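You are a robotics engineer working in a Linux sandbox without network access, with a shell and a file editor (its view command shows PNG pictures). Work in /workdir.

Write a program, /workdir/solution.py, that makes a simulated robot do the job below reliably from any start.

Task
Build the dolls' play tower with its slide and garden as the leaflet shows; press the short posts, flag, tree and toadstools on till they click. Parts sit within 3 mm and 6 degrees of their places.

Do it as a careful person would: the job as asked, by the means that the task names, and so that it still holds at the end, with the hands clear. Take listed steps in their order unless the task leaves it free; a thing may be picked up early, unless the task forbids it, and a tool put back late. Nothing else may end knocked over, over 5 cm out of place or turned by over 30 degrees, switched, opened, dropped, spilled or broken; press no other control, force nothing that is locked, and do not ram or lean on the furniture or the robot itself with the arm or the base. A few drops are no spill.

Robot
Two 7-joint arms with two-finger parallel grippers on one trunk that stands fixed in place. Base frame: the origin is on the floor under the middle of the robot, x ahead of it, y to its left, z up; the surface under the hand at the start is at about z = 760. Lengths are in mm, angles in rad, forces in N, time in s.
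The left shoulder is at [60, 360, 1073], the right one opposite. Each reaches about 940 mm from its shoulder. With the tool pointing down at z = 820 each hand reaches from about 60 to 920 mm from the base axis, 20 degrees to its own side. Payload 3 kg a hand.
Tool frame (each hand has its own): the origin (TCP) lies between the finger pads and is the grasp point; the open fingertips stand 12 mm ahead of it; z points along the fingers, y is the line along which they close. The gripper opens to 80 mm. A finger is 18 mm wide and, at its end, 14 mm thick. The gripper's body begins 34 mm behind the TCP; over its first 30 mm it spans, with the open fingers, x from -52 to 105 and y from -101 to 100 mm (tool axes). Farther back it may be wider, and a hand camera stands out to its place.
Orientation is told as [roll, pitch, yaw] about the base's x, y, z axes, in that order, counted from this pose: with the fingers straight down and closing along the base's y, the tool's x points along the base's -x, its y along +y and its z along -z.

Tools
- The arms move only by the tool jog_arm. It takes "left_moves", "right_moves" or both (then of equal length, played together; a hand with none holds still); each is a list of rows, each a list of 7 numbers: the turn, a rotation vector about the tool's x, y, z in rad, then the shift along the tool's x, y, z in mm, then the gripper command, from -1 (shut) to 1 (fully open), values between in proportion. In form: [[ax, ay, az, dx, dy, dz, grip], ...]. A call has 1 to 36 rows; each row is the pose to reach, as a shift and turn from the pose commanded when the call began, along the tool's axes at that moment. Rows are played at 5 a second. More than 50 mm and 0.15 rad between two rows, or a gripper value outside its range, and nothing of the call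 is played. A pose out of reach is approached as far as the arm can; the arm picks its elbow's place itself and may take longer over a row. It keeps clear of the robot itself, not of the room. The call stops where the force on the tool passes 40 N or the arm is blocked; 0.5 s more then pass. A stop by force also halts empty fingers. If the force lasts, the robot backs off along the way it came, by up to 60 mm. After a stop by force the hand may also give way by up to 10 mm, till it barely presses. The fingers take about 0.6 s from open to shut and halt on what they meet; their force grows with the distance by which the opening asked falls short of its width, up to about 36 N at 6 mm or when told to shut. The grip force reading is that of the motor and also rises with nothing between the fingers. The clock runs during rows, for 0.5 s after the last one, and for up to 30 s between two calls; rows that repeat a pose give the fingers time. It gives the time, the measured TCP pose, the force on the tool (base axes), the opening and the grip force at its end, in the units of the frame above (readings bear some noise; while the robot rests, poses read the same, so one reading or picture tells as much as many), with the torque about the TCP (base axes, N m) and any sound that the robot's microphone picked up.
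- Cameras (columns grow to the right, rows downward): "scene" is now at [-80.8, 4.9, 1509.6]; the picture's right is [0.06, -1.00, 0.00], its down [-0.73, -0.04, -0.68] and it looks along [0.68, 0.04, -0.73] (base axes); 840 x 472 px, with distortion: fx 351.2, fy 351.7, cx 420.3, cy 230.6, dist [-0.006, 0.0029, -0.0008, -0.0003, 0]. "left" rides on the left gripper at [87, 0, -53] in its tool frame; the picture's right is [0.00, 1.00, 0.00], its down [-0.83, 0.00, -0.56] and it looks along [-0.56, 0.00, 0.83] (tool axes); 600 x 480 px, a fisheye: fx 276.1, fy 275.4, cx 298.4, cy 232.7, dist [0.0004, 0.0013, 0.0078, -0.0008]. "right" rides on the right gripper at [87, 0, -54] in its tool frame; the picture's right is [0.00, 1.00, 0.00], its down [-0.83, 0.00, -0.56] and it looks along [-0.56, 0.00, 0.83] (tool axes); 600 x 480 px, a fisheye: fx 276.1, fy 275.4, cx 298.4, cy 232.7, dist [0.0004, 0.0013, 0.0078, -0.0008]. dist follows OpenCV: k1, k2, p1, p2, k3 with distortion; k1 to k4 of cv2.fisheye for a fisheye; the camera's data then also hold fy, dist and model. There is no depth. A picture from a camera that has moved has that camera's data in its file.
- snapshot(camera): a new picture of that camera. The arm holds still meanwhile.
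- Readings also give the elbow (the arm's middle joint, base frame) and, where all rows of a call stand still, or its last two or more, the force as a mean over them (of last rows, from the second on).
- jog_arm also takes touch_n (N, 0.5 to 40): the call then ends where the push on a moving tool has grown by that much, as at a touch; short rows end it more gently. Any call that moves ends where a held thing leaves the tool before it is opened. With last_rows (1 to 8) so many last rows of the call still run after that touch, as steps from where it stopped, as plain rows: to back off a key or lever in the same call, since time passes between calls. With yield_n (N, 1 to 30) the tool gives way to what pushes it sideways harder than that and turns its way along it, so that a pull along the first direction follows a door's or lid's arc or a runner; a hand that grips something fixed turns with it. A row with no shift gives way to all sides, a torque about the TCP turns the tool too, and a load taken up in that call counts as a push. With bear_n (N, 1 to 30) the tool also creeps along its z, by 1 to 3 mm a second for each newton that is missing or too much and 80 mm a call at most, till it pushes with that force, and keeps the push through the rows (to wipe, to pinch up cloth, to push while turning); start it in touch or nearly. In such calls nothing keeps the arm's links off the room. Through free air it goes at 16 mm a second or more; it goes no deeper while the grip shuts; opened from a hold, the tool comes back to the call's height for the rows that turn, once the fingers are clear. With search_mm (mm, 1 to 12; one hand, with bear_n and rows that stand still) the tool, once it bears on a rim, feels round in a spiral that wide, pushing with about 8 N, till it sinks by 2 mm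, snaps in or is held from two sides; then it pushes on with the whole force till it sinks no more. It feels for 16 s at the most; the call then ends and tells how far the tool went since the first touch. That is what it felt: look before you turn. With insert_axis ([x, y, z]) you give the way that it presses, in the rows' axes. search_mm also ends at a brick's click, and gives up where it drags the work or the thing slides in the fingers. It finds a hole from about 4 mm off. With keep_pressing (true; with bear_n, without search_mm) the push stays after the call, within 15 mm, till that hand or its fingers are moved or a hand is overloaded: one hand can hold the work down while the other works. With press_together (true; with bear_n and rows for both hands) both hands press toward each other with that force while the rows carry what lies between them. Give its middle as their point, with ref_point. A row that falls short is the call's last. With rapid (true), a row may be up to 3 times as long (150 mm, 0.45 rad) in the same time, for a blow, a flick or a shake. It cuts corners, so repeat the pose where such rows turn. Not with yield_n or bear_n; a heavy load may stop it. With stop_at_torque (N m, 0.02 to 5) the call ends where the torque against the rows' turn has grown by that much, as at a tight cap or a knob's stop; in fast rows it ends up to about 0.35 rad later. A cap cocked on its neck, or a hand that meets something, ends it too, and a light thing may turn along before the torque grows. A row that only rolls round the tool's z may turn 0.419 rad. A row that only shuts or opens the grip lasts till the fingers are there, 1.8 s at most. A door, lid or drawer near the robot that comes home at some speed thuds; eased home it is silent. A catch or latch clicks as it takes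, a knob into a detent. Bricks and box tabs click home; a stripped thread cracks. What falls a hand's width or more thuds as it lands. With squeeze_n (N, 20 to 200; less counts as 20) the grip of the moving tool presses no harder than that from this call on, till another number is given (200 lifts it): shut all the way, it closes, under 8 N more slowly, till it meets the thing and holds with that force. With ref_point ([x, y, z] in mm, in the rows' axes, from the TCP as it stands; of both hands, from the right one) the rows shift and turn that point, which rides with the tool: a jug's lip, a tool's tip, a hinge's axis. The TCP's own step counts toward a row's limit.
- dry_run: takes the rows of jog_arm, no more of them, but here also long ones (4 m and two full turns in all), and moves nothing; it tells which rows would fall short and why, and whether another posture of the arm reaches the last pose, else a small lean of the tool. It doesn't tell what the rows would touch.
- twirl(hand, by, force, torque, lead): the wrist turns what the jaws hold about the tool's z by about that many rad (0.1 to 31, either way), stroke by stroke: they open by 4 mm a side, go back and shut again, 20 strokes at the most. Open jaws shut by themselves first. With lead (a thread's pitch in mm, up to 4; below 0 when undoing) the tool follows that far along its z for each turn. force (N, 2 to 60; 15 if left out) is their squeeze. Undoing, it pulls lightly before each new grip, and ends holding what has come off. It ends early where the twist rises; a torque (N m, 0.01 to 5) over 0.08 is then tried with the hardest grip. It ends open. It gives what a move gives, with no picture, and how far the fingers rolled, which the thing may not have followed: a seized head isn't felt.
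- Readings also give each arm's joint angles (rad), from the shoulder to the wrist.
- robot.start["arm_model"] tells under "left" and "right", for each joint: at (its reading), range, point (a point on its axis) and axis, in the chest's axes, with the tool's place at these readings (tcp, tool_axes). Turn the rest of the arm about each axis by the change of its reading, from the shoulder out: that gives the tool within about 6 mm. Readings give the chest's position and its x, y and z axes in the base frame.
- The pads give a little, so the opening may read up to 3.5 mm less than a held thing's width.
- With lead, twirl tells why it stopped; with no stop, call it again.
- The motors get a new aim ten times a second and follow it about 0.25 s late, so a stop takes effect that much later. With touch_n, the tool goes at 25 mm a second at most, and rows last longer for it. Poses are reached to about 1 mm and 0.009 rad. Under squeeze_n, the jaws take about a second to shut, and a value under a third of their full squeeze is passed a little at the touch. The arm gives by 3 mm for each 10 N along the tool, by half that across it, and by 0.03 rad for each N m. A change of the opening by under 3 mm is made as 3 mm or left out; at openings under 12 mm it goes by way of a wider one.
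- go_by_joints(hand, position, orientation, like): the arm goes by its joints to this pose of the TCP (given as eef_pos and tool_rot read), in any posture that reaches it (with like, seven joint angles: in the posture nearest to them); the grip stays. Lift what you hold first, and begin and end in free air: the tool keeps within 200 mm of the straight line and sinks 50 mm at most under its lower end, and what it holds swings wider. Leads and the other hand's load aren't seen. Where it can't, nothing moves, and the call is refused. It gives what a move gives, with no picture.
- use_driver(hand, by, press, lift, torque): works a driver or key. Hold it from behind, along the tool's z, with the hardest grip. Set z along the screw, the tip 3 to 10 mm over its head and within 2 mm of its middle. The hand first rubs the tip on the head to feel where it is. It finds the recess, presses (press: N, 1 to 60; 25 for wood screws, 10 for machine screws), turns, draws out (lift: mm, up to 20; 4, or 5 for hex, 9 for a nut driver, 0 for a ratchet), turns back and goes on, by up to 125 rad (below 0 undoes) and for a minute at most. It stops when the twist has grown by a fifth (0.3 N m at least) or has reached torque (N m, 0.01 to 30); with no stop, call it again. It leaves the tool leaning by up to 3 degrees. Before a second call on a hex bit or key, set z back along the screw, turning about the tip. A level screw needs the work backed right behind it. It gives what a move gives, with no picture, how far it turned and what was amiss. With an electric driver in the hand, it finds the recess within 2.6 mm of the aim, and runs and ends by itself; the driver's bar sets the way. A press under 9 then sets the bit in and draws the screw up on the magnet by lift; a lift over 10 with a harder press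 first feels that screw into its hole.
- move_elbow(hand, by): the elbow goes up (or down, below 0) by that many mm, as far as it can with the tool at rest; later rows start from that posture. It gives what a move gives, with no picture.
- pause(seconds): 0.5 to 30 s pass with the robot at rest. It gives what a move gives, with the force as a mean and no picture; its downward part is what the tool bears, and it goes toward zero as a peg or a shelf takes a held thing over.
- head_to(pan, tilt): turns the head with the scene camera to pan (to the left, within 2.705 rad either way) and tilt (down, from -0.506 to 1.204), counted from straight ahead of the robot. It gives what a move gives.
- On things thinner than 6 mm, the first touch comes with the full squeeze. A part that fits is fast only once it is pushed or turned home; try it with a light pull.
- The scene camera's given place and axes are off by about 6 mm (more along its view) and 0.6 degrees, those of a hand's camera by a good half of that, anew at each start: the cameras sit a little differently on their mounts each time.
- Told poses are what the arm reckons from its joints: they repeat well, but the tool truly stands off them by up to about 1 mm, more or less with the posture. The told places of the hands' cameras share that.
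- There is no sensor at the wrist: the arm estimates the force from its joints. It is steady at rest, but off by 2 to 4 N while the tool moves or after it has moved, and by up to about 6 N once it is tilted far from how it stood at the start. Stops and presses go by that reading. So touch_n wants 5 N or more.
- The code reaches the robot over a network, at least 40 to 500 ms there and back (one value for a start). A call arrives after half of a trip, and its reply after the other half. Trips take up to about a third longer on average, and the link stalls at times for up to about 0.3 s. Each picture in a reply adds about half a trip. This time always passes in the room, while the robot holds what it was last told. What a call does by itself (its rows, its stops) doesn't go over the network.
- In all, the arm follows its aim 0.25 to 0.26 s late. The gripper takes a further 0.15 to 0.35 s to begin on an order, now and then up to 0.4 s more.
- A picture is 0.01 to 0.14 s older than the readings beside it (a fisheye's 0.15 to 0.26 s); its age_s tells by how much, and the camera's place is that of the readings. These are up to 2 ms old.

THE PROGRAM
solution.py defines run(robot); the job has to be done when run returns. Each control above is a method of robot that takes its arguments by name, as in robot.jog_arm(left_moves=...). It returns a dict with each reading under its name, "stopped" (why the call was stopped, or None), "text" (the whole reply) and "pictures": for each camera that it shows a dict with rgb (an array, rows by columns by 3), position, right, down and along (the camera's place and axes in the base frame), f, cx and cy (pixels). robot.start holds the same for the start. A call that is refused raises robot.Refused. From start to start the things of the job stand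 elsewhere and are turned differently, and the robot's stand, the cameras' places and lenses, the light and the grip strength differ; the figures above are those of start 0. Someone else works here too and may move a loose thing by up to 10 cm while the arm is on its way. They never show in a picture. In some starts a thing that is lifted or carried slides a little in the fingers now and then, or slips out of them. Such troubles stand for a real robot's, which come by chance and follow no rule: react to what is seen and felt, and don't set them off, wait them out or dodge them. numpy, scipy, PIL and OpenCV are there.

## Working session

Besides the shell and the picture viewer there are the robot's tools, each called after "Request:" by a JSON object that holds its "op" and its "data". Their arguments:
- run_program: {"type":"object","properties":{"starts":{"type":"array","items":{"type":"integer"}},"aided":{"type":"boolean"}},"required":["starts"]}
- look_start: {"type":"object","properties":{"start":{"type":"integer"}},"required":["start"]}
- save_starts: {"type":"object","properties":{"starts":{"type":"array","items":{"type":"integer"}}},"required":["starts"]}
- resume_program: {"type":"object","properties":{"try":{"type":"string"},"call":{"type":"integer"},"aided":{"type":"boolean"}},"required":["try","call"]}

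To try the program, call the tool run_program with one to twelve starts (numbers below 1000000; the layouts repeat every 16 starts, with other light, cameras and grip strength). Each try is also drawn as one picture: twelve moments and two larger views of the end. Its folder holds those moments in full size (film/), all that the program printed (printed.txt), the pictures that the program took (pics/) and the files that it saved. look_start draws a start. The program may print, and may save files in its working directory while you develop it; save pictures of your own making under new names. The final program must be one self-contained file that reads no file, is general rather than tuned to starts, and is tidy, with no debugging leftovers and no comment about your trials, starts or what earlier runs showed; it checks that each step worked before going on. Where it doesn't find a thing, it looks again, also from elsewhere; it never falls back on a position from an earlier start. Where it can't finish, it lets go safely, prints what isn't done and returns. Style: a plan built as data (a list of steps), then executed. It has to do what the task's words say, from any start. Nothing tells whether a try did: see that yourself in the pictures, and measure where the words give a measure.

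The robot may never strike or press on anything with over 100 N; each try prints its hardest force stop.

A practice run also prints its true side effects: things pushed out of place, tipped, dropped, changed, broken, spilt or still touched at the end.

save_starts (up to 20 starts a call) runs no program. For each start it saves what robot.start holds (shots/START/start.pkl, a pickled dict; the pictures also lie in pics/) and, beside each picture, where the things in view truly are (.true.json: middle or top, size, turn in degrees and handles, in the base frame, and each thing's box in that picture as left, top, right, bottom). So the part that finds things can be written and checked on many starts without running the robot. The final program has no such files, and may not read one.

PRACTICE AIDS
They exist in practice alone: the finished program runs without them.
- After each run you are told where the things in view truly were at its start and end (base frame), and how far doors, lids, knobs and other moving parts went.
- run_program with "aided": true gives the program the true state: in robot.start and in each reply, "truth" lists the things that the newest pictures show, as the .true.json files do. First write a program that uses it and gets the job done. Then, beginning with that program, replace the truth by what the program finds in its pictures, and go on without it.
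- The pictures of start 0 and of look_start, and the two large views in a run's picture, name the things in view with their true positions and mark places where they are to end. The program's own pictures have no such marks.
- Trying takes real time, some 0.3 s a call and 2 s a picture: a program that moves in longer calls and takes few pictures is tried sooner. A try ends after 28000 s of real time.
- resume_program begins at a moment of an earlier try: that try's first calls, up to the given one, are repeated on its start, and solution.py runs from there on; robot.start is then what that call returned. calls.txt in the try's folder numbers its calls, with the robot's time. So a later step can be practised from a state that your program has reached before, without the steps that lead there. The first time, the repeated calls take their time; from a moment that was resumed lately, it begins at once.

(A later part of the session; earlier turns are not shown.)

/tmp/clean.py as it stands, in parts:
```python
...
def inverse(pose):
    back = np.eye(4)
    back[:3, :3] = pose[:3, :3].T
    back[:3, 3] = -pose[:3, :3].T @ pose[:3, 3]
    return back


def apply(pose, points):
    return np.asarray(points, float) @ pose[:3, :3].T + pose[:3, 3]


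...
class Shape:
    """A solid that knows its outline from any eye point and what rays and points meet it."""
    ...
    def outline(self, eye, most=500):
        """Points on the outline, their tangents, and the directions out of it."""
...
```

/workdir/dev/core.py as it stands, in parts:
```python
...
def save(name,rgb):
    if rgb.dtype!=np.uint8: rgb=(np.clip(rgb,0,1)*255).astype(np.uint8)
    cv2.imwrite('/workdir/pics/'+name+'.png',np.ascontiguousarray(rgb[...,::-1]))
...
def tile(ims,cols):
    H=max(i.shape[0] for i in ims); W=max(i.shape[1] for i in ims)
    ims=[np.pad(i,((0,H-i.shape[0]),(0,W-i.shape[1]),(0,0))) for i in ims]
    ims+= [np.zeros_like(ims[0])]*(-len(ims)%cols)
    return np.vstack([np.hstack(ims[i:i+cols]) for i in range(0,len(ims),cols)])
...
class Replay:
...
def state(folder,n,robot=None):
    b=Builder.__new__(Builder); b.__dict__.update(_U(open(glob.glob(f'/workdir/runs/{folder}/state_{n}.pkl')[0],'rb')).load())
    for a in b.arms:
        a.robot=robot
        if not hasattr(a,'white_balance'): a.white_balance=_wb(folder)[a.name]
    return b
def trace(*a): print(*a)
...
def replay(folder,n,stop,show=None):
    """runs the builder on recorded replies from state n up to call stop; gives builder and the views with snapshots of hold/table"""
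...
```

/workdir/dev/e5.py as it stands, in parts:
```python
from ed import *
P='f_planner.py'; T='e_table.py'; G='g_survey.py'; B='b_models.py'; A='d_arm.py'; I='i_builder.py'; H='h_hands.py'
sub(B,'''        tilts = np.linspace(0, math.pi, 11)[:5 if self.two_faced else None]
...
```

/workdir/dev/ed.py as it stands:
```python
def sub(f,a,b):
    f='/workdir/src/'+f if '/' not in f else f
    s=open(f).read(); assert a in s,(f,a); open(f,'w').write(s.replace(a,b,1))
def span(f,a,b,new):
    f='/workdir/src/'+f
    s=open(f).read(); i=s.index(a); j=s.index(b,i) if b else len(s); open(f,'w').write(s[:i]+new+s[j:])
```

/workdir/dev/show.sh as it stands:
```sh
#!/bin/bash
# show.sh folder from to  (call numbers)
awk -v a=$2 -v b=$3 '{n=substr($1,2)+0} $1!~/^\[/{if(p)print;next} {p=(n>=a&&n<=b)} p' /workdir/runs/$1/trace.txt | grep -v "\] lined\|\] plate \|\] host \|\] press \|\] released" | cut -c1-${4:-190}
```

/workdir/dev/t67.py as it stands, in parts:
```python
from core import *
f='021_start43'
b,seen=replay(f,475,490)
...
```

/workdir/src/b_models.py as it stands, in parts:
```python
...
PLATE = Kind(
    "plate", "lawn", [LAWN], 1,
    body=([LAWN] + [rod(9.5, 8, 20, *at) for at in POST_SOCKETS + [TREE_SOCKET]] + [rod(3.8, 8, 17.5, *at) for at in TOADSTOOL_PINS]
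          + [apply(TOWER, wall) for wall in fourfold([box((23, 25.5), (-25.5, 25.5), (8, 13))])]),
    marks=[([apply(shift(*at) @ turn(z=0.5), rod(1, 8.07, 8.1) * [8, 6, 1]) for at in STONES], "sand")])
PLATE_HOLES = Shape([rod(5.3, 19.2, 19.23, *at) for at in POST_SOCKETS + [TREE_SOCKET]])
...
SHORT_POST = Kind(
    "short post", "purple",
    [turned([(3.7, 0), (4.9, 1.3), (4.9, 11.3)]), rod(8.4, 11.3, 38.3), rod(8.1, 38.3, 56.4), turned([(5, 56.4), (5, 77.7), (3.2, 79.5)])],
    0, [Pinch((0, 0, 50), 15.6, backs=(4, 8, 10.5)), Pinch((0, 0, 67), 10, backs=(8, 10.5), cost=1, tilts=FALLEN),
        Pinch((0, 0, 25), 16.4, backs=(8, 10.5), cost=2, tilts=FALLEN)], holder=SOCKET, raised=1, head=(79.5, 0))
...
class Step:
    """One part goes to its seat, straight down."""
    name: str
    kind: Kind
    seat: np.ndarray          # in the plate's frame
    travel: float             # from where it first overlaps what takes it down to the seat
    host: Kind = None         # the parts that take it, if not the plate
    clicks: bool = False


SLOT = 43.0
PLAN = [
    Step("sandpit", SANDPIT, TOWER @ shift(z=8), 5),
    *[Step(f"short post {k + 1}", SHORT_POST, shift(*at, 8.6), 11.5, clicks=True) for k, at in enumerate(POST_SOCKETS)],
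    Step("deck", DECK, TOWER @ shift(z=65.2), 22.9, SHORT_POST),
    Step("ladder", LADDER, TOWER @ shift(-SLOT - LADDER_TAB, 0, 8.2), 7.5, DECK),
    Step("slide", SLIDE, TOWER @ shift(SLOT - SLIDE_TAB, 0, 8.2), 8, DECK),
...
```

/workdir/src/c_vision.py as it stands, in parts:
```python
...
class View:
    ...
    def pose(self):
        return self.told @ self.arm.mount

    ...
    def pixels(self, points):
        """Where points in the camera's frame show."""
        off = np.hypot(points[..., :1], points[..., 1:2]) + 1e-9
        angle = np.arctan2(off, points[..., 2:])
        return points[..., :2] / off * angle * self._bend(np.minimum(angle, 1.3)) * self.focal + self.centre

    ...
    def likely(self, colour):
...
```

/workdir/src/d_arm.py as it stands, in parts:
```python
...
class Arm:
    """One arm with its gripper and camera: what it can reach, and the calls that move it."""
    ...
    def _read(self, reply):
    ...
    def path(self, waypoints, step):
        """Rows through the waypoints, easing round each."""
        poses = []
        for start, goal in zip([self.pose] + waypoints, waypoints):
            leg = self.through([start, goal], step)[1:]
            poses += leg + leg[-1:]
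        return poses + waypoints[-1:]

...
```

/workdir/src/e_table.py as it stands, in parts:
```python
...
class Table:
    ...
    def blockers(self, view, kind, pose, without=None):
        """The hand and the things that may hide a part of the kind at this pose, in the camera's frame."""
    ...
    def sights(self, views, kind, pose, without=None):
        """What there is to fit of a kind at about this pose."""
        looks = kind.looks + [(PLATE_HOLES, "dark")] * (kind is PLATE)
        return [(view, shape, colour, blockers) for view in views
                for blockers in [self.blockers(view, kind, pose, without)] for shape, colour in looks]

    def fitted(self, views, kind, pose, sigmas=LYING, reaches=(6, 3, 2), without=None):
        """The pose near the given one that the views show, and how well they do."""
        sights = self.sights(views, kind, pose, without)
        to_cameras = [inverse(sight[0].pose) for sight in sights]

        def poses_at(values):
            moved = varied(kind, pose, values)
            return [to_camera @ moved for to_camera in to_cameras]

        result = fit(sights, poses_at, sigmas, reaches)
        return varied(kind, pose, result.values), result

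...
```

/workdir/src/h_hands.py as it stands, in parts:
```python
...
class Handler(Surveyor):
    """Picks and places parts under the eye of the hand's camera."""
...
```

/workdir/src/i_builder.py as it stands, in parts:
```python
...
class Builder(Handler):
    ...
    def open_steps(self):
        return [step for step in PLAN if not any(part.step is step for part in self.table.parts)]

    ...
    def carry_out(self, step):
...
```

View /workdir/pics/v.png

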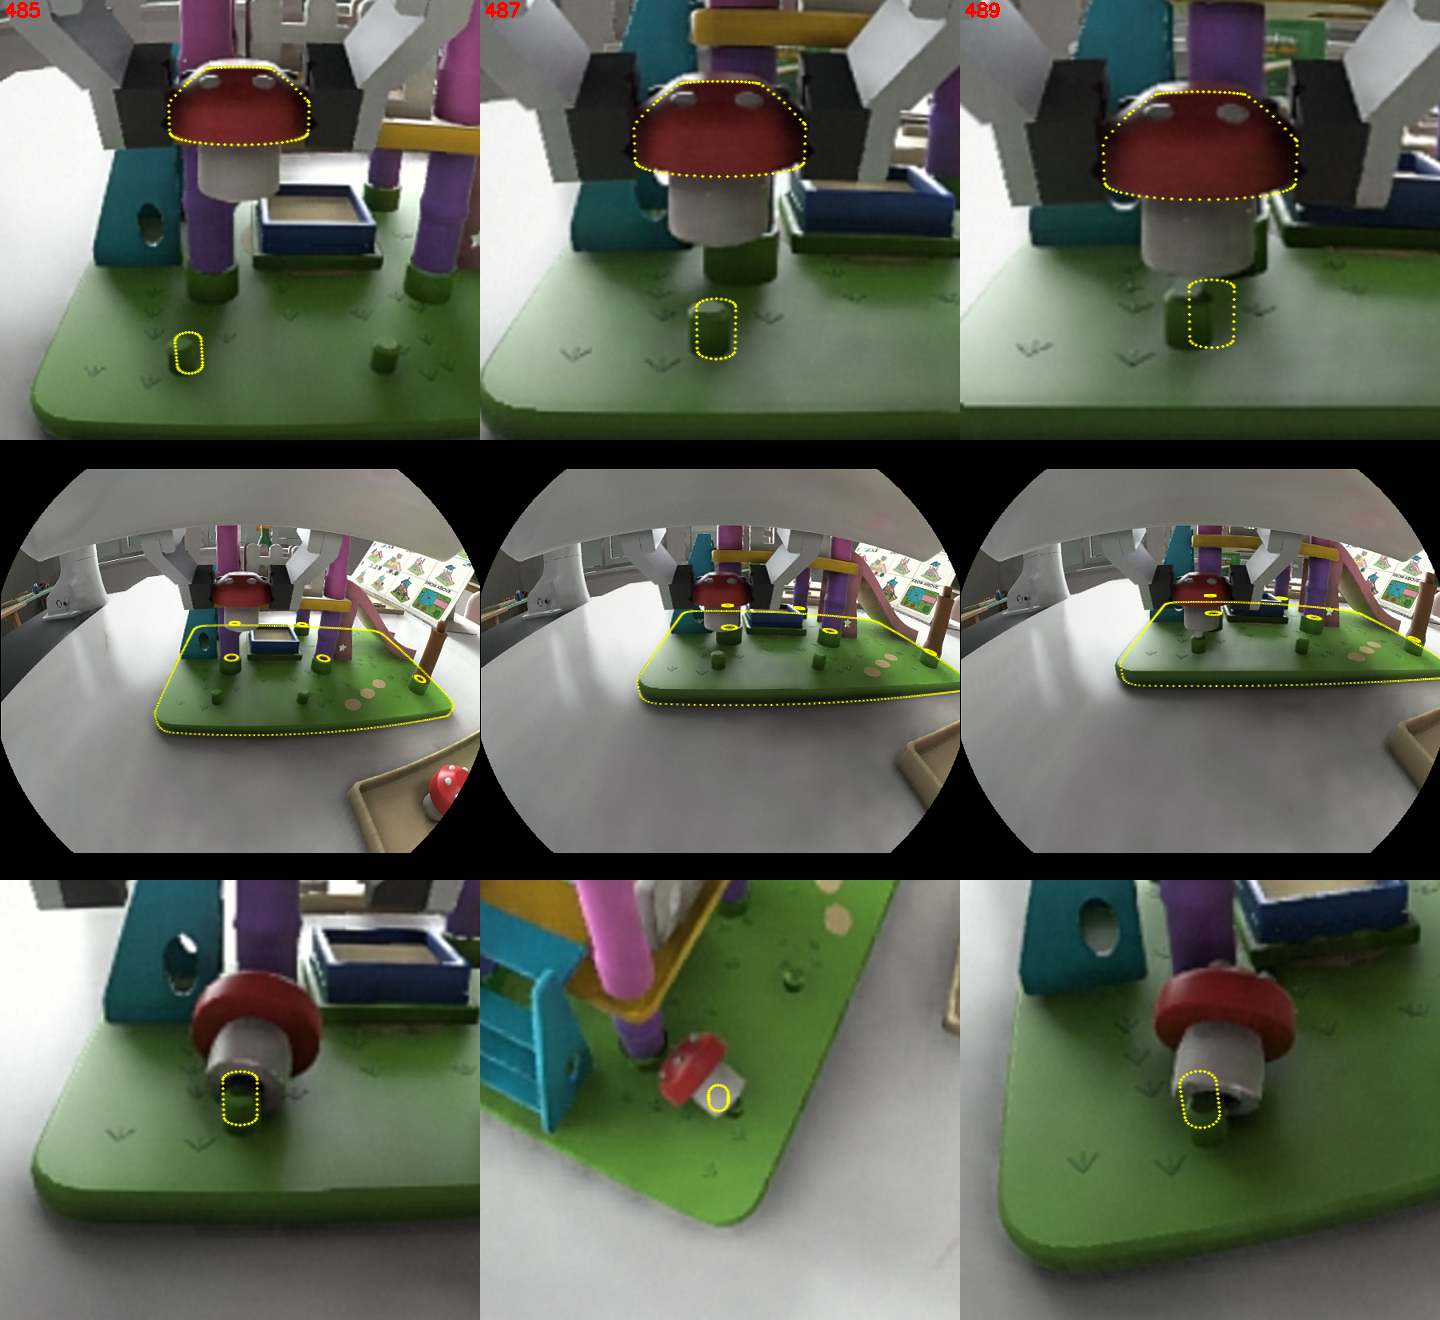

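```bash
cd /workdir/dev; cat > t68.py <<'E'
from core import *
f='021_start43'
b,seen=replay(f,475,490)
ims=[]
for k in (487,489):
    v,things=seen[k]; cam=inverse(v.pose); plate=things[-1][1]
    for img in (v.rgb,np.repeat(v.likely('lawn')[...,None],3,2)*.6):
        im=(np.clip(img,0,1)*255).astype(np.uint8)
        x0,x1,y0,y1=0,430,180,340
        K=3.5; im=cv2.resize(im[y0:y1,x0:x1],None,fx=K,fy=K,interpolation=cv2.INTER_CUBIC)
        px=v.pixels(apply(cam@plate,PLATE.looks[0][0].outline(inverse(cam@plate)[:3,3],2000)[0]))
        for u in ((px+.5-[x0,y0])*K-.5): cv2.circle(im,(int(u[0]),int(u[1])),1,(255,255,0),-1)
        ims.append(im[::-1,::-1])
save('v',tile(ims[2:],1))
E
python t68.py >/dev/null
```

```text
(no output)
```

View /workdir/pics/v.png

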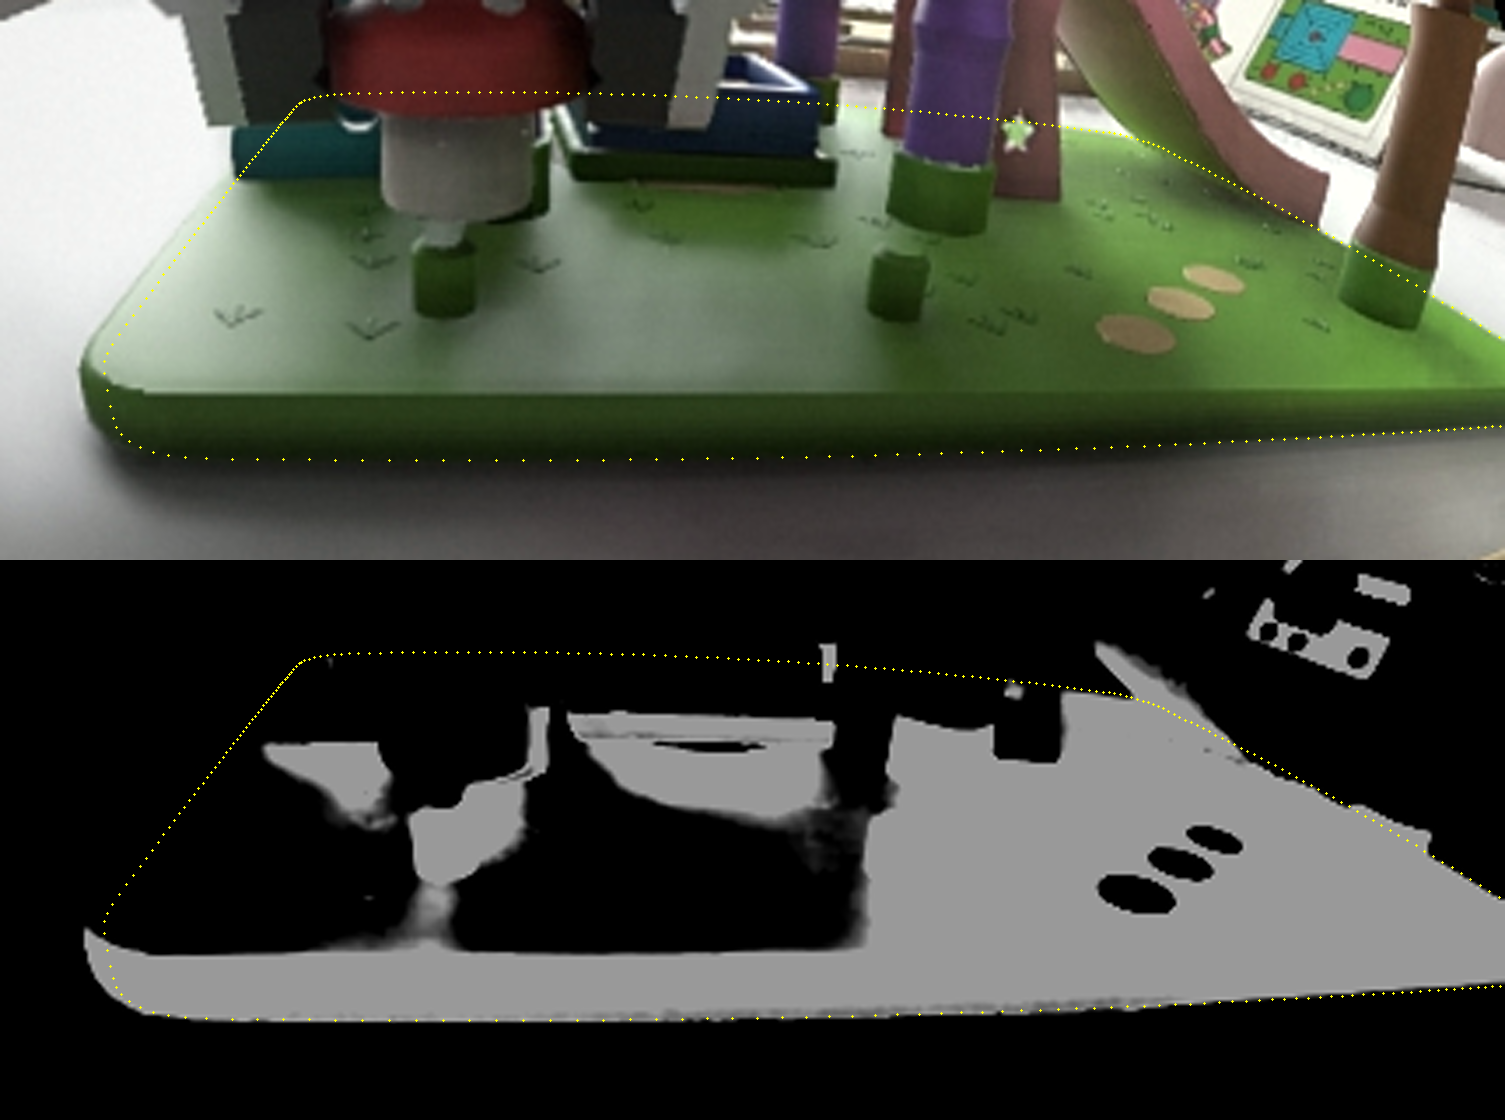

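```bash
cd /workdir/dev; python - <<'E'
from ed import *
sub('b_models.py','''    clicks: bool = False


SLOT''','''    clicks: bool = False

    @cached_property
    def shape(self):
        """The seated part in the plate's frame."""
        return Shape([apply(self.seat, piece) for piece in self.kind.pieces])


SLOT''')
span('e_table.py','''        """What there is to fit of a kind''','''    def fitted''','''        """What there is to fit of a kind at about this pose; the posts that are fast in the plate count as a part of it."""
        looks = [(shape, colour, without) for shape, colour in kind.looks]
        if kind is PLATE:
            looks.append((PLATE_HOLES, "dark", None))
            looks += [(part.step.shape, part.kind.colour, part) for part in self.parts if part.step and part.kind is SHORT_POST and GUIDES]
        return [(view, shape, colour, self.blockers(view, kind, pose, itself)) for view in views for shape, colour, itself in looks]

''')
E
cat > t69.py <<'E'
from core import *
import core,re,io,contextlib
class Got(BaseException): pass
def go(f,n):
    R=Replay(f); R.n=n; b=state(f,n,R); goals=[]; _f=Handler.find_seat
    def fs(self,views,step):
        g=_f(self,views,step); goals.append(g[:3,3].copy()); return g
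    def ins(self,*a): raise Got()
    _i=Handler.insert; Handler.find_seat=fs; Handler.insert=ins; _e=Arm.expect; Arm.expect=lambda s,g:None
    try:
        with contextlib.redirect_stdout(io.StringIO()): b.carry_out(b.open_steps()[0])
    except Got:
        for c in range(R.n,R.n+45):
            rep=R.log[c][2]
            if 'snap' in str(rep.get('heard')):
                b.hold.arm._read(rep); return np.array(goals[-3:])-b.hold.pose[:3,3],c-R.n,b.hold.arm.pose
        return np.array(goals[-3:])-goals[-2],-1,b.hold.arm.pose
    except BaseException as e: return None
    finally: Handler.find_seat=_f; Handler.insert=_i; Arm.expect=_e
core.trace=lambda *a:None
res={0:[],1:[]}
for d in sys.argv[1:]:
    for n,name in re.findall(r'\[(\d+)\] state (toadstool \d|trunk|short post 4)',open(f'/workdir/runs/{d}/trace.txt').read()):
        out=[]
        for g in (0,1):
            core.GUIDES=g; r=go(d,int(n))
            if r:
                e=r[0][:,:2]; out.append(f'{e[0].round(1)}{e[1].round(1)}{e[2].round(1)}')
                if r[1]>=0: res[g].append(e)
        if r: print(d,name,r[1],round(math.degrees(math.acos(-r[2][2,2]))),' || '.join(out),flush=True)
for g in res: 
    e=np.array(res[g]); print(g,np.sqrt((e**2).sum(2).mean(0)),np.sqrt(((e[:,2]-e[:,1])**2).sum(1).mean()))
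E
(python t69.py 021_start43 021_start39 021_start40 021_start45 > /tmp/a.txt &  python t69.py 021_start44 021_start47 021_start48 019_start35 019_start42 > /tmp/b.txt; wait); cat /tmp/a.txt /tmp/b.txt
```

```text
021_start43 short post 4 9 0 [-0.4 -1.5][-0.6 -1.3][-0.7 -1.3] || [-1.4 -0.3][-1.5 -0.3][-1.6 -0.3]
021_start43 trunk 10 8 [-2.7  1.8][-2.8  1.8][-2.8  1.9] || [-2.7  1.8][-2.8  1.8][-2.8  1.9]
021_start43 toadstool 1 -1 28 [0.9 0.7][0. 0.][2.5 1.3] || [0.1 0.4][0. 0.][-0.1  0.1]
021_start39 short post 4 4 9 [-0.8 -0.1][-0.7 -0.2][-0.6  0.1] || [-0.8  0.2][-0.7  0.1][-0.7  0.2]
021_start39 trunk 10 8 [3.2 0.6][3.2 1.2][3.3 1.2] || [3.2 0.7][3.3 1.2][3.3 1.2]
021_start39 toadstool 1 8 24 [-1.2  1.5][-1.3  1.6][-1.   1.2] || [-1.2  1.6][-1.3  1.8][-1.   1.5]
021_start39 toadstool 2 25 24 [ 0.9 -0.2][ 0.6 -0.3][ 0.3 -0.6] || [ 0.9 -0.1][ 0.8 -0. ][ 1.  -0.2]
021_start40 short post 4 3 8 [ 2.  -0.9][ 1.9 -0.9][ 1.7 -0.9] || [ 2.2 -0.8][ 2.1 -0.9][ 2.1 -0.9]
021_start40 trunk 4 0 [0.3 0.1][0.4 0.1][0.6 0. ] || [0.3 0.1][0.4 0.1][0.6 0. ]
021_start40 toadstool 1 3 24 [ 0.2 -0.9][ 0.2 -0.4][ 0.1 -0.4] || [ 0.1 -0.5][-0.  0.][0.  0.1]
021_start40 toadstool 2 7 24 [-0.3  1.2][-0.7  1.6][-0.9  1.4] || [-0.3  1.5][-0.5  1.7][-0.5  1.5]
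021_start45 short post 4 5 9 [-1.4  0.8][-1.4  0.8][-1.3  0.9] || [-1.3  0.8][-1.3  0.9][-1.3  0.9]
021_start45 trunk 9 0 [ 0.9 -1.1][ 0.9 -1.2][ 0.9 -1.1] || [ 0.9 -1.1][ 1.  -1.2][ 0.9 -1.1]
021_start45 toadstool 1 3 24 [-1.5 -2.2][-1.3 -1.5][-1.3 -1. ] || [-1.5 -1.6][-1.3 -1. ][-1.1 -0.7]
021_start45 toadstool 2 6 24 [-0.2 -1. ][-0.4 -0.7][-0.4 -0.8] || [-0.1 -0.8][-0.  -0.6][ 0.2 -0.8]
0 [1.86 1.84 1.78] 0.2641735027114652
1 [1.83 1.85 1.82] 0.1937488161576904
021_start44 short post 4 7 1 [ 0.2 -0.6][ 0.3 -0.6][ 0.3 -0.5] || [-0.  -0.4][ 0.  -0.4][ 0.1 -0.3]
021_start44 trunk 3 8 [-0.2  0.3][-0.   0.2][-0.1  0.3] || [-0.2  0.3][-0.1  0.2][-0.2  0.3]
021_start44 toadstool 1 9 24 [0.5 1. ][0.4 0.8][1.7 1.3] || [0.9 0.8][0.4 0.8][1.5 1.2]
021_start44 toadstool 2 9 25 [1.3 0.4][1.2 0.2][1.9 1.1] || [0.7 0.1][ 0.7 -0. ][0.1 0.3]
021_start47 short post 4 7 0 [ 0.9 -0.6][ 0.9 -0.5][ 0.9 -0.5] || [ 0.9 -0.4][ 0.9 -0.4][ 0.9 -0.4]
021_start47 trunk 11 8 [1.6 0.5][1.7 0.5][1.9 0.8] || [1.7 0.5][1.7 0.6][1.7 0.8]
021_start47 toadstool 1 1 24 [-0.4 -0.2][-0.3 -0.4][-0.4 -0.5] || [-0.7 -0.4][-1.  -0.5][-1.2 -0.6]
021_start47 toadstool 2 7 24 [0.9 0.9][1.  0.8][1.4 0.5] || [0.8 1.1][0.7 1.1][1.3 1.4]
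021_start48 short post 4 7 8 [ 0.6 -1.3][ 0.5 -1.2][ 0.5 -1.2] || [ 0.3 -1. ][ 0.2 -0.9][ 0.1 -1. ]
021_start48 trunk 4 8 [-0.6  0.3][-0.6  0.4][-0.5  0.4] || [-0.6  0.3][-0.6  0.4][-0.5  0.3]
021_start48 toadstool 1 8 25 [0.7 0.7][0.6 0.7][1.2 1.1] || [0.7 0.8][0.6 0.7][0.6 0.9]
021_start48 toadstool 2 7 24 [1.3 0.9][0.9 0.6][1.2 0.9] || [ 0.4 -0.2][ 0.3 -0.4][ 0.2 -0.3]
019_start35 short post 4 7 1 [-1.4 -0.6][-1.4 -0.3][-1.1 -0.2] || [-2.   0.2][-1.9  0.3][-1.7  0.4]
019_start35 trunk 6 0 [1.9 1.6][1.9 1.4][1.8 1.1] || [1.9 1.6][1.9 1.4][1.8 1. ]
019_start35 toadstool 1 9 25 [-0.2  0.8][-0.2  0.7][-0.4  1. ] || [-0.2  1. ][-0.2  0.9][-0.5  0.9]
019_start42 trunk 3 9 [-0.4  0.5][-0.3  0.5][-0.2  0.4] || [-0.4  0.5][-0.3  0.6][-0.2  0.6]
019_start42 toadstool 2 7 24 [1.3 1.8][1.2 1.8][1.4 1.6] || [1.1 2. ][1.1 2.1][1.1 2.3]
0 [1.32 1.25 1.46] 0.5269235739330909
1 [1.29 1.26 1.38] 0.41425656610831857
```

```bash
cd /workdir/dev; sed -i 's/ and part.kind is SHORT_POST and GUIDES\]/ and part.kind is SHORT_POST]/' ../src/e_table.py; cat > t70.py <<'E'
import re,glob,os,collections
cnt=collections.defaultdict(list)
for d in sorted(glob.glob('/workdir/runs/0[12]*_start*')):
    f=os.path.basename(d)
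    if int(f[:3]) not in (16,17,19,21) or not os.path.exists(d+'/trace.txt'): continue
    name=None; seq=[]
    def flush():
        if seq and name:
            cnt[re.sub(r' \d','',name)].append(sum(s[0]=='L' for s in seq))
            if any(s[0]=='S' for s in seq) or sum(s[0]=='L' for s in seq)>5: print(f,name,' '.join(s for s in seq if s!='L'))
    for l in open(d+'/trace.txt'):
        m=re.match(r'\[\d+\] (\S+) (.*)',l)
        if not m: continue
        k,r=m.groups()
        if k=='state': flush(); name=r; seq=[]
        elif k=='lined': seq.append('L')
        elif k=='sunk': seq.append(r.split(']')[0].split()[-1])
        elif k=='search': seq.append('S'+r[0])
        elif k=='TROUBLE': seq.append('T')
        elif k=='heard': seq.append('!')
    flush()
for k,v in cnt.items(): print(k,sorted(collections.Counter(v).items()))
E
python t70.py
```

```text
016_start2 ladder T T T 0.91 T 8.26 8.35 8.06 8.33 7.97 8.06 8.36 7.97 2.94
016_start5 toadstool 1 7.45 7.45 7.12 7.15 7.13 7.46 7.33 7.24 6.83 6.83 7.53 7.13 7.45 5.24 -0.28 !
016_start5 toadstool 2 T 7.76 7.66 7.65 7.66 7.46 7.56 7.26 7.16 7.86 7.75 7.75 7.85 7.55 7.66 7.54 7.64 S[ -0.14 !
017_start1 trunk 10.04 10.04 9.84 12.04 10.64 11.34 9.85 11.74 11.94 11.94 11.34 12.04 10.45 11.94 2.24 S[ ! 0.65
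017_start22 tall post 1 12.09 11.69 11.79 13.09 12.29 11.79 -0.01
017_start22 toadstool 1 6.55 6.34 8.66 8.45 8.45 6.34 6.85 8.65 8.55 8.45 8.54 8.66 8.74 8.47 7.05 ! S[ -0.54
017_start24 short post 4 ! T 5.41 5.28 13.64 5.43 12.13 13.36 13.34 5.2 14.88 14.68 13.18 14.88 14.88 14.88 5.28 S[ 2.53 !
017_start25 tall post 4 16.01 6.7 9.85 7.95 10.43 11.68 20.96 18.7 9.57 11.28 11.46 18.55 18.26 16.91 18.47 3.65 S[ 1.74
019_start35 short post 3 9.26 9.06 S2 0.95 !
019_start35 slide 8.78 6.95 S2 1.2
019_start35 toadstool 1 6.9 6.7 S2 1.12 !
019_start35 toadstool 2 7.67 7.47 S2 1.58 !
019_start42 railing 1 6.75 5.85 S2 -2.75
021_start39 railing 1 9.06 8.56 8.66 9.76 9.86 9.56 2.16
021_start39 trunk 11.28 10.78 10.78 9.88 ! S2 1.38
021_start39 toadstool 1 7.62 6.92 S2 1.19 !
021_start43 short post 4 10.71 9.91 S2 2.31 !
021_start43 tall post 4 11.84 11.64 S2 -0.35
021_start43 trunk 12.11 12.31 10.91 10.41 ! S2 1.01
021_start43 toadstool 1 8.5 8.41 8.42 8.32 8.62 8.18 8.32 8.28 8.21 8.09 7.99 S2 2.79 T T -0.65 T T T -0.78 T T 1.32 T T T T 1.28 T T
021_start44 short post 1 8.47 8.47 S2 1.37 !
021_start44 slide T 7.03 5.82 S2 0.82
021_start44 toadstool 1 7.72 7.62 S2 0.64 !
021_start44 toadstool 2 8.22 6.91 S2 0.94 !
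021_start47 trunk 12.15 11.55 10.05 9.75 ! S2 1.25
021_start48 short post 1 9.03 8.73 S2 ! 0.53
021_start48 short post 2 T 10.11 9.92 ! S2 0.72
021_start48 toadstool 1 7.88 7.08 S2 0.71 !
021_start48 toadstool 2 6.36 6.16 S2 0.29 !
sandpit [(1, 18), (3, 2)]
short post [(1, 78), (2, 1), (14, 1)]
deck [(1, 19)]
ladder [(1, 10), (2, 7), (5, 1), (8, 1)]
slide [(1, 17), (2, 1), (3, 1)]
railing [(1, 33), (2, 4), (6, 1)]
tall post [(1, 71), (2, 3), (6, 1), (14, 1)]
roof [(1, 19)]
trunk [(1, 12), (2, 6), (14, 1)]
flag [(1, 16), (2, 1), (3, 1)]
toadstool [(0, 1), (1, 23), (4, 1), (5, 2), (9, 1), (12, 1), (14, 2)]
crown [(1, 13), (2, 1)]
```

```bash
cd /workdir; ls runs/021_start44 | grep -v state_; for d in runs/019* runs/021*; do echo $d $(grep "placed roof" $d/trace.txt | sed 's/plate.*//' | tr '\n' ' '); done; grep -h "touched" runs/01[679]*/trace.txt runs/021_start3*/trace.txt runs/021_start4[04568]/trace.txt | wc -l; dev/show.sh 021_start44 480 640 | grep -v "elbow\|hold\|off\|part" | head -60
```

```text
calls.txt
film
film.png
pics
printed.txt
rec.pkl
solution.py
trace.txt
runs/019_start35 [432] placed roof [-0.65 0.62 0.25] [-0.33 -0.21 -0.21] 0.95 1.0 1218 [565] placed roof [-0.88 0.18 0.93] [ 0.24 -0.01 -0.17] 0.91 0.94 1617
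runs/019_start42 [424] placed roof [ 0.04 0.23 -1.09] [-0.02 -0.29 -0.01] 0.93 1.0 1054 [556] placed roof [ 0.44 0.4 -0.07] [-0.49 0.4 0.03] 0.91 0.99 1591
runs/021_start39 [460] placed roof [-0.91 -0.18 0.33] [ 0.1 0.05 -0.23] 0.84 0.96 1038 [620] placed roof [ 0.03 -0.74 0.29] [-0.29 0.29 -0.18] 0.97 0.99 1540
runs/021_start40 [440] placed roof [ 0.21 -0.3 0.21] [-0.26 -0.23 -0.41] 0.85 1.0 1030 [571] placed roof [0.45 0.48 0.52] [-0.19 0.15 0.03] 0.86 0.98 1462
runs/021_start43 [423] placed roof [ 0.46 1.3 -0.66] [-0.12 0.04 -0.17] 0.95 1.0 1176
runs/021_start44 [528] placed roof [-1.9 -0.47 -0.23] [-0.1 -0.57 -0.53] 0.87 1.0 1153 [657] placed roof [-2.67 -1.74 1.05] [ 0.76 -0.16 0.16] 0.83 0.97 1469
runs/021_start45 [416] placed roof [0.18 0.69 0.92] [-0.16 -0.09 0.25] 0.98 0.99 1182 [548] placed roof [-0.04 -0.02 0.97] [-0.17 -0.21 -0.13] 0.84 0.99 1411
runs/021_start46
runs/021_start47 [431] placed roof [-0.05 -0.35 1.11] [-0.18 -0.39 0.2 ] 0.92 1.0 1135 [565] placed roof [-1.36 -0.06 0.19] [-0.12 -0.54 0.05] 0.75 0.94 1252
runs/021_start48 [452] placed roof [ 0.32 1.13 -0.09] [-0.31 -0.23 -0.16] 0.97 1.0 1218 [586] placed roof [-0.45 -0.42 0.26] [-0.26 -0.04 -0.19] 0.85 0.93 1522
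3
[481] placed tall post 3 [-0.17  0.08 -0.03] [ 0.23 -0.25  0.06] 0.86 1.0 437 plate [635.19  -5.03 760.  ]
[481] state tall post 4
[481] == tall post tall post 4 left 0 0 (0, 0, 62) 0.3
[496] sunk [ 0.22  0.04 12.01] [-1.2 -1.1  1.5]
[499] sunk [-0.56  0.39 -0.19] [-0.5  1.1  1.9]
[505] placed tall post 4 [ 0.24  0.06 -0.49] [-0.08 -0.37 -0.01] 0.81 1.0 338 plate [634.63  -4.81 760.  ]
[505] state roof
[505] == roof roof left 24 24 (0, 0, 45) 1.3
[522] sunk [-0.03 -0.48 -0.02] [ 0.3 -0.7  0.3]
[528] placed roof [-1.9  -0.47 -0.23] [-0.1  -0.57 -0.53] 0.87 1.0 1153 plate [634.95  -5.28 760.  ]
[528] state trunk
[528] == trunk trunk right 8 8 (0, 0, 42) 0.3
[545] sunk [ 0.51 -0.06  2.37] [ 1.5  0.3 -0.2]
[546] heard snap
[546] pressed -1.2 [0.8 0.1 1. ]
[551] placed trunk [ 0.47  0.02 -0.01] [0.09 0.52 0.02] 0.86 1.0 279 plate [633.89  -4.05 760.  ]
[551] state flag
[551] == flag flag right 0 0 (0, 0, 9) 2.0
[565] heard snap
[565] sunk [0.25 0.74 0.31] [ 2.8 -0.5  0.6]
[570] placed flag [-1.68 -0.83 -0.2 ] [0.97 0.24 0.34] 0.89 0.97 325 plate [633.81  -3.67 760.  ]
[570] state toadstool 1
[570] == toadstool toadstool 1 right 24 24 (0, 0, 18) 3.2
[587] sunk [0.11 0.16 7.72] [2.9 0.  1.6]
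[589] sunk [0.11 0.16 7.62] [ 1.7  0.4 -1.2]
[590] search 2 [-1.94 -0.24  0.64] stopped in row 2 (right hand): it sank and bears again, or is held from two sides; the commanded pose is now the measured one
[591] sunk [-1.84 -0.34  0.64] [0.7 0.7 0.9]
[592] pressed -0.1 [1.3 1.  2.4]
[593] heard snap
[593] pressed -1.1 [-1.1 -1.   2.3]
[598] placed toadstool 1 [-0.49  0.17 -0.42] [ 0.03 -0.   -0.1 ] 0.75 0.86 191 plate [634.58  -2.38 760.  ]
[598] state toadstool 2
[598] == toadstool toadstool 2 right 24 24 (0, 0, 18) 2.4
[615] sunk [-0.21  0.31  8.22] [1.9 1.  0.8]
[617] sunk [-1.23 -0.13  6.91] [1.4 0.8 0.5]
[618] search 2 [-1.55 -0.69  0.94] stopped in row 2 (right hand): it sank and bears again, or is held from two sides; the commanded pose is now the measured one
[619] sunk [-1.45 -0.69  0.94] [ 1.5  2.6 -1.1]
[620] pressed 0.0 [1.  1.3 2.7]
[621] heard snap
[621] pressed -1.4 [ 1.6 -1.   0.1]
[626] placed toadstool 2 [-0.   -0.19 -0.25] [0.14 0.   0.01] 0.72 0.81 185 plate [634.24  -2.6  760.  ]
[626] state crown
[626] == crown crown right 0 0 (0, 0, 24) 0.1
```

```bash
cd /workdir; grep "^\[657\] placed" runs/021_start44/trace.txt | sed 's/plate.*//'; awk '{n=substr($1,2)+0} n>=505&&n<=570' runs/021_start44/trace.txt | grep -v "elbow\|\] press " | cut -c1-150; grep -h "touched" runs/01[679]*/trace.txt runs/021_start3*/trace.txt runs/021_start4[04568]/trace.txt; grep -B3 -A3 "no free way" runs/021_start48/trace.txt | cut -c1-150
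```

```text
[657] placed roof [-2.67 -1.74  1.05] [ 0.76 -0.16  0.16] 0.83 0.97 1469 
[657] placed deck [0.   0.08 0.82] [ 0.2  -0.23  0.22] 0.81 0.87 293 
[657] placed short post 3 [ 0.02 -0.05  2.36] [-0.   -0.01 -0.01] 0.82 0.89 75 
[657] placed short post 4 [-0.18  0.16  2.69] [0.11 0.1  0.02] 0.62 0.83 32 
[657] placed short post 2 [0. 0. 0.] [0. 0. 0.] 0.0 0.0 0 
[657] placed short post 1 [ 0.34 -0.07  1.46] [-0.   -0.2   0.03] 0.83 0.85 67 
[657] placed tall post 4 [-1.05 -0.59 -0.5 ] [ 0.76 -0.4  -0.02] 0.9 0.99 159 
[657] placed tall post 3 [-0.53 -0.53  0.49] [ 0.85 -0.38 -0.16] 0.8 0.98 263 
[657] placed tall post 2 [ 0.33 -0.15 -0.27] [-0.02 -0.04  0.09] 0.7 0.77 58 
[657] placed tall post 1 [-0.06 -0.28 -0.9 ] [ 0.03 -0.47  0.04] 0.8 0.92 193 
[657] placed railing 1 [ 0.93  0.01 -0.07] [-0.09  0.15 -0.13] 0.86 0.96 269 
[657] placed railing 2 [-0.    0.01  0.12] [ 0.   -0.    0.02] 0.36 0.68 1 
[657] placed slide [-0.15  1.23  0.29] [0.02 0.11 0.19] 0.79 0.93 341 
[657] placed ladder [ 1.1  -0.01 -0.72] [ 0.42  0.3  -0.13] 0.83 0.99 439 
[657] placed crown [-0.46 -0.4   0.71] [ 0.09 -0.    0.01] 0.79 0.97 409 
[657] placed sandpit [ 0.   -0.16 -1.86] [-0.01  0.05 -0.55] 0.59 0.84 20 
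[657] placed toadstool 2 [-0.86 -0.26  0.71] [ 0.02 -0.09 -0.03] 0.81 0.97 180 
[657] placed toadstool 1 [-0.86 -0.22  0.07] [ 0.02 -0.03  0.07] 0.75 0.91 181 
[657] placed trunk [-0.38 -0.5   1.15] [ 0.04  0.23 -0.02] 0.87 0.88 93 
[657] placed flag [-2.44 -2.05 -0.65] [0.45 0.16 3.07] 0.7 0.97 318 
[505] plate [-0.03 -0.02  0.09] [-0.02  0.01 -0.04] 0.8 857
[505] placed tall post 4 [ 0.24  0.06 -0.49] [-0.08 -0.37 -0.01] 0.81 1.0 338 plate [634.63  -4.81 760.  ]
[505] state roof
[505] == roof roof left 24 24 (0, 0, 45) 1.3
[509] part [ 0.49  4.59 -0.49  0.   -0.   -0.05] 0.92 1.0 1144
[514] hold [-0.2  0.1  0.1] [0.3 0.2 0.3] 0.87 1.00 624 
[514] plate [ 0.25  0.1  -0.01] [ 0.   -0.   -0.09] 0.95 174
[514] host [-1.07 -0.35 -0.21] [ 0.11 -0.13  0.39] 0.85 414
[514] off [ 1.27 -1.14 57.17] 0.6
[516] hold [-0.3  0.1  0.2] [0.3 0.2 0.4] 0.85 1.00 608 
[516] plate [ 0.02  0.04 -0.09] [ 0.   -0.01  0.01] 0.91 209
[516] host [-1.4  -0.54  0.01] [ 0.19 -0.16 -0.01] 0.83 660
[516] off [ 0.53  1.02 21.48] 0.3
[518] hold [-0.3  0.2  0.2] [0.2 0.2 0.3] 0.83 1.00 595 
[518] plate [ 0.01 -0.09 -0.05] [-0.   -0.    0.05] 0.92 240
[518] host [-1.38 -0.46  0.26] [ 0.15 -0.11 -0.09] 0.85 768
[518] off [ 0.02 -0.58 11.98] 0.2
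[521] lined [-0.12 -0.03 11.38] 0.4
[522] sunk [-0.03 -0.48 -0.02] [ 0.3 -0.7  0.3]
[526] released 0.93 1.00 674 0.18 0.19 151
[528] plate [ 0.03 -0.51 -0.08] [ 0.01 -0.02 -0.01] 0.93 478
[528] placed roof [-1.9  -0.47 -0.23] [-0.1  -0.57 -0.53] 0.87 1.0 1153 plate [634.95  -5.28 760.  ]
[528] state trunk
[528] == trunk trunk right 8 8 (0, 0, 42) 0.3
[533] part [-0.06 -0.02  0.02  0.   -0.   -0.01] 0.95 1.0 300
[538] hold [0.  0.1 0.2] [ 0.3  0.1 -0. ] 0.94 0.99 243 
[538] plate [-1.42  1.39  0.09] [0.02 0.02 0.6 ] 0.96 571
[538] off [ 1.02 -2.31 61.52] 0.6
[540] hold [-0.   0.1  0.2] [ 0.4  0.1 -0. ] 0.89 0.95 232 
[540] plate [ 0.12 -0.14  0.19] [0.   0.01 0.02] 0.95 1038
[540] off [ 0.48  0.05 24.63] 0.2
[542] hold [-0.   0.1  0.2] [ 0.3  0.2 -0. ] 0.94 0.94 245 
[542] plate [-0.19  0.04 -0.06] [ 0.   -0.    0.05] 0.97 947
[542] off [-0.59  0.43 16.27] 0.1
[544] lined [-0.19 -0.06 15.67] 0.4
[545] sunk [ 0.51 -0.06  2.37] [ 1.5  0.3 -0.2]
[546] heard snap
[546] pressed -1.2 [0.8 0.1 1. ]
[549] released 0.97 1.00 194 0.08 0.18 22
[551] plate [ 0.44 -0.07  0.16] [ 0.01  0.02 -0.2 ] 0.84 946
[551] placed trunk [ 0.47  0.02 -0.01] [0.09 0.52 0.02] 0.86 1.0 279 plate [633.89  -4.05 760.  ]
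[551] state flag
[551] == flag flag right 0 0 (0, 0, 9) 2.0
[555] part [-0.77 -0.23  0.19  0.   -0.   -0.01] 0.97 0.98 343
[560] hold [ 0.3 -0.   0.2] [0.1 0.  0. ] 0.96 1.00 153 
[560] plate [-0.13  0.39 -0.03] [ 0.   -0.    0.13] 0.84 186
[560] host [-1.29 -1.13 -0.14] [-0.03 -0.05 -0.53] 0.85 459
[560] off [ 0.93  0.42 58.33] 0.4
[562] hold [ 0.3 -0.   0.3] [ 0. -0.  0.] 0.99 0.99 158 
[562] plate [-0.49 -0.31 -0.28] [ 0.   -0.03  0.14] 0.93 443
[562] host [-0.8  -0.7   0.14] [-0.05 -0.14 -0.63] 0.87 989
[562] off [ 0.14 -0.27 23.25] 0.4
[564] hold [ 0.2 -0.   0.3] [ 0.1 -0.   0. ] 0.99 0.99 158 
[564] plate [ 0.01 -0.   -0.32] [ 0.   -0.03 -0.  ] 0.92 477
[564] host [-0.79 -0.8  -0.11] [-0.03 -0.21 -0.56] 0.91 1073
[564] off [-0.12  0.22 12.72] 0.1
[564] lined [-0.12  0.22 12.72] 0.1
[565] heard snap
[565] sunk [0.25 0.74 0.31] [ 2.8 -0.5  0.6]
[568] released 0.96 0.99 200 0.06 0.09 13
[570] plate [ 0.52  0.3  -0.17] [ 0.    0.   -0.16] 0.96 632
[570] placed flag [-1.68 -0.83 -0.2 ] [0.97 0.24 0.34] 0.89 0.97 325 plate [633.81  -3.67 760.  ]
[570] state toadstool 1
[570] == toadstool toadstool 1 right 24 24 (0, 0, 18) 3.2
[243] touched 42.4 [-0.4 -0.1  1. ]
[244] touched 42.4 [-0.4  0.   0.4]
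[204] touched 3.2 [-0.2 -2.6  0.4]
[113] placed short post 1 [-0.12  0.11  0.13] [-0.08 -0.01 -0.11] 0.87 0.96 432 plate [545.33 106.14 760.  ]
[113] state short post 2
[113] == short post short post 2 right 24 24 (0, 0, 50) 1.1
[114] TROUBLE there is no free way for the hand
[116] == short post short post 2 left 16 16 (0, 0, 50) 1.2
[118] elbow left 35 [  72.  170. 1339.] [ 107.  318. 1393.] 0.4 [-1.19 -0.58  1.52  2.64  0.86  0.49  0.15] [-0.68 -0.14  0.86  2.7  -0.25  0.33  0.94
[121] part [-0.42 -0.1   0.18  0.   -0.   -0.01] 0.85 0.91 449
```

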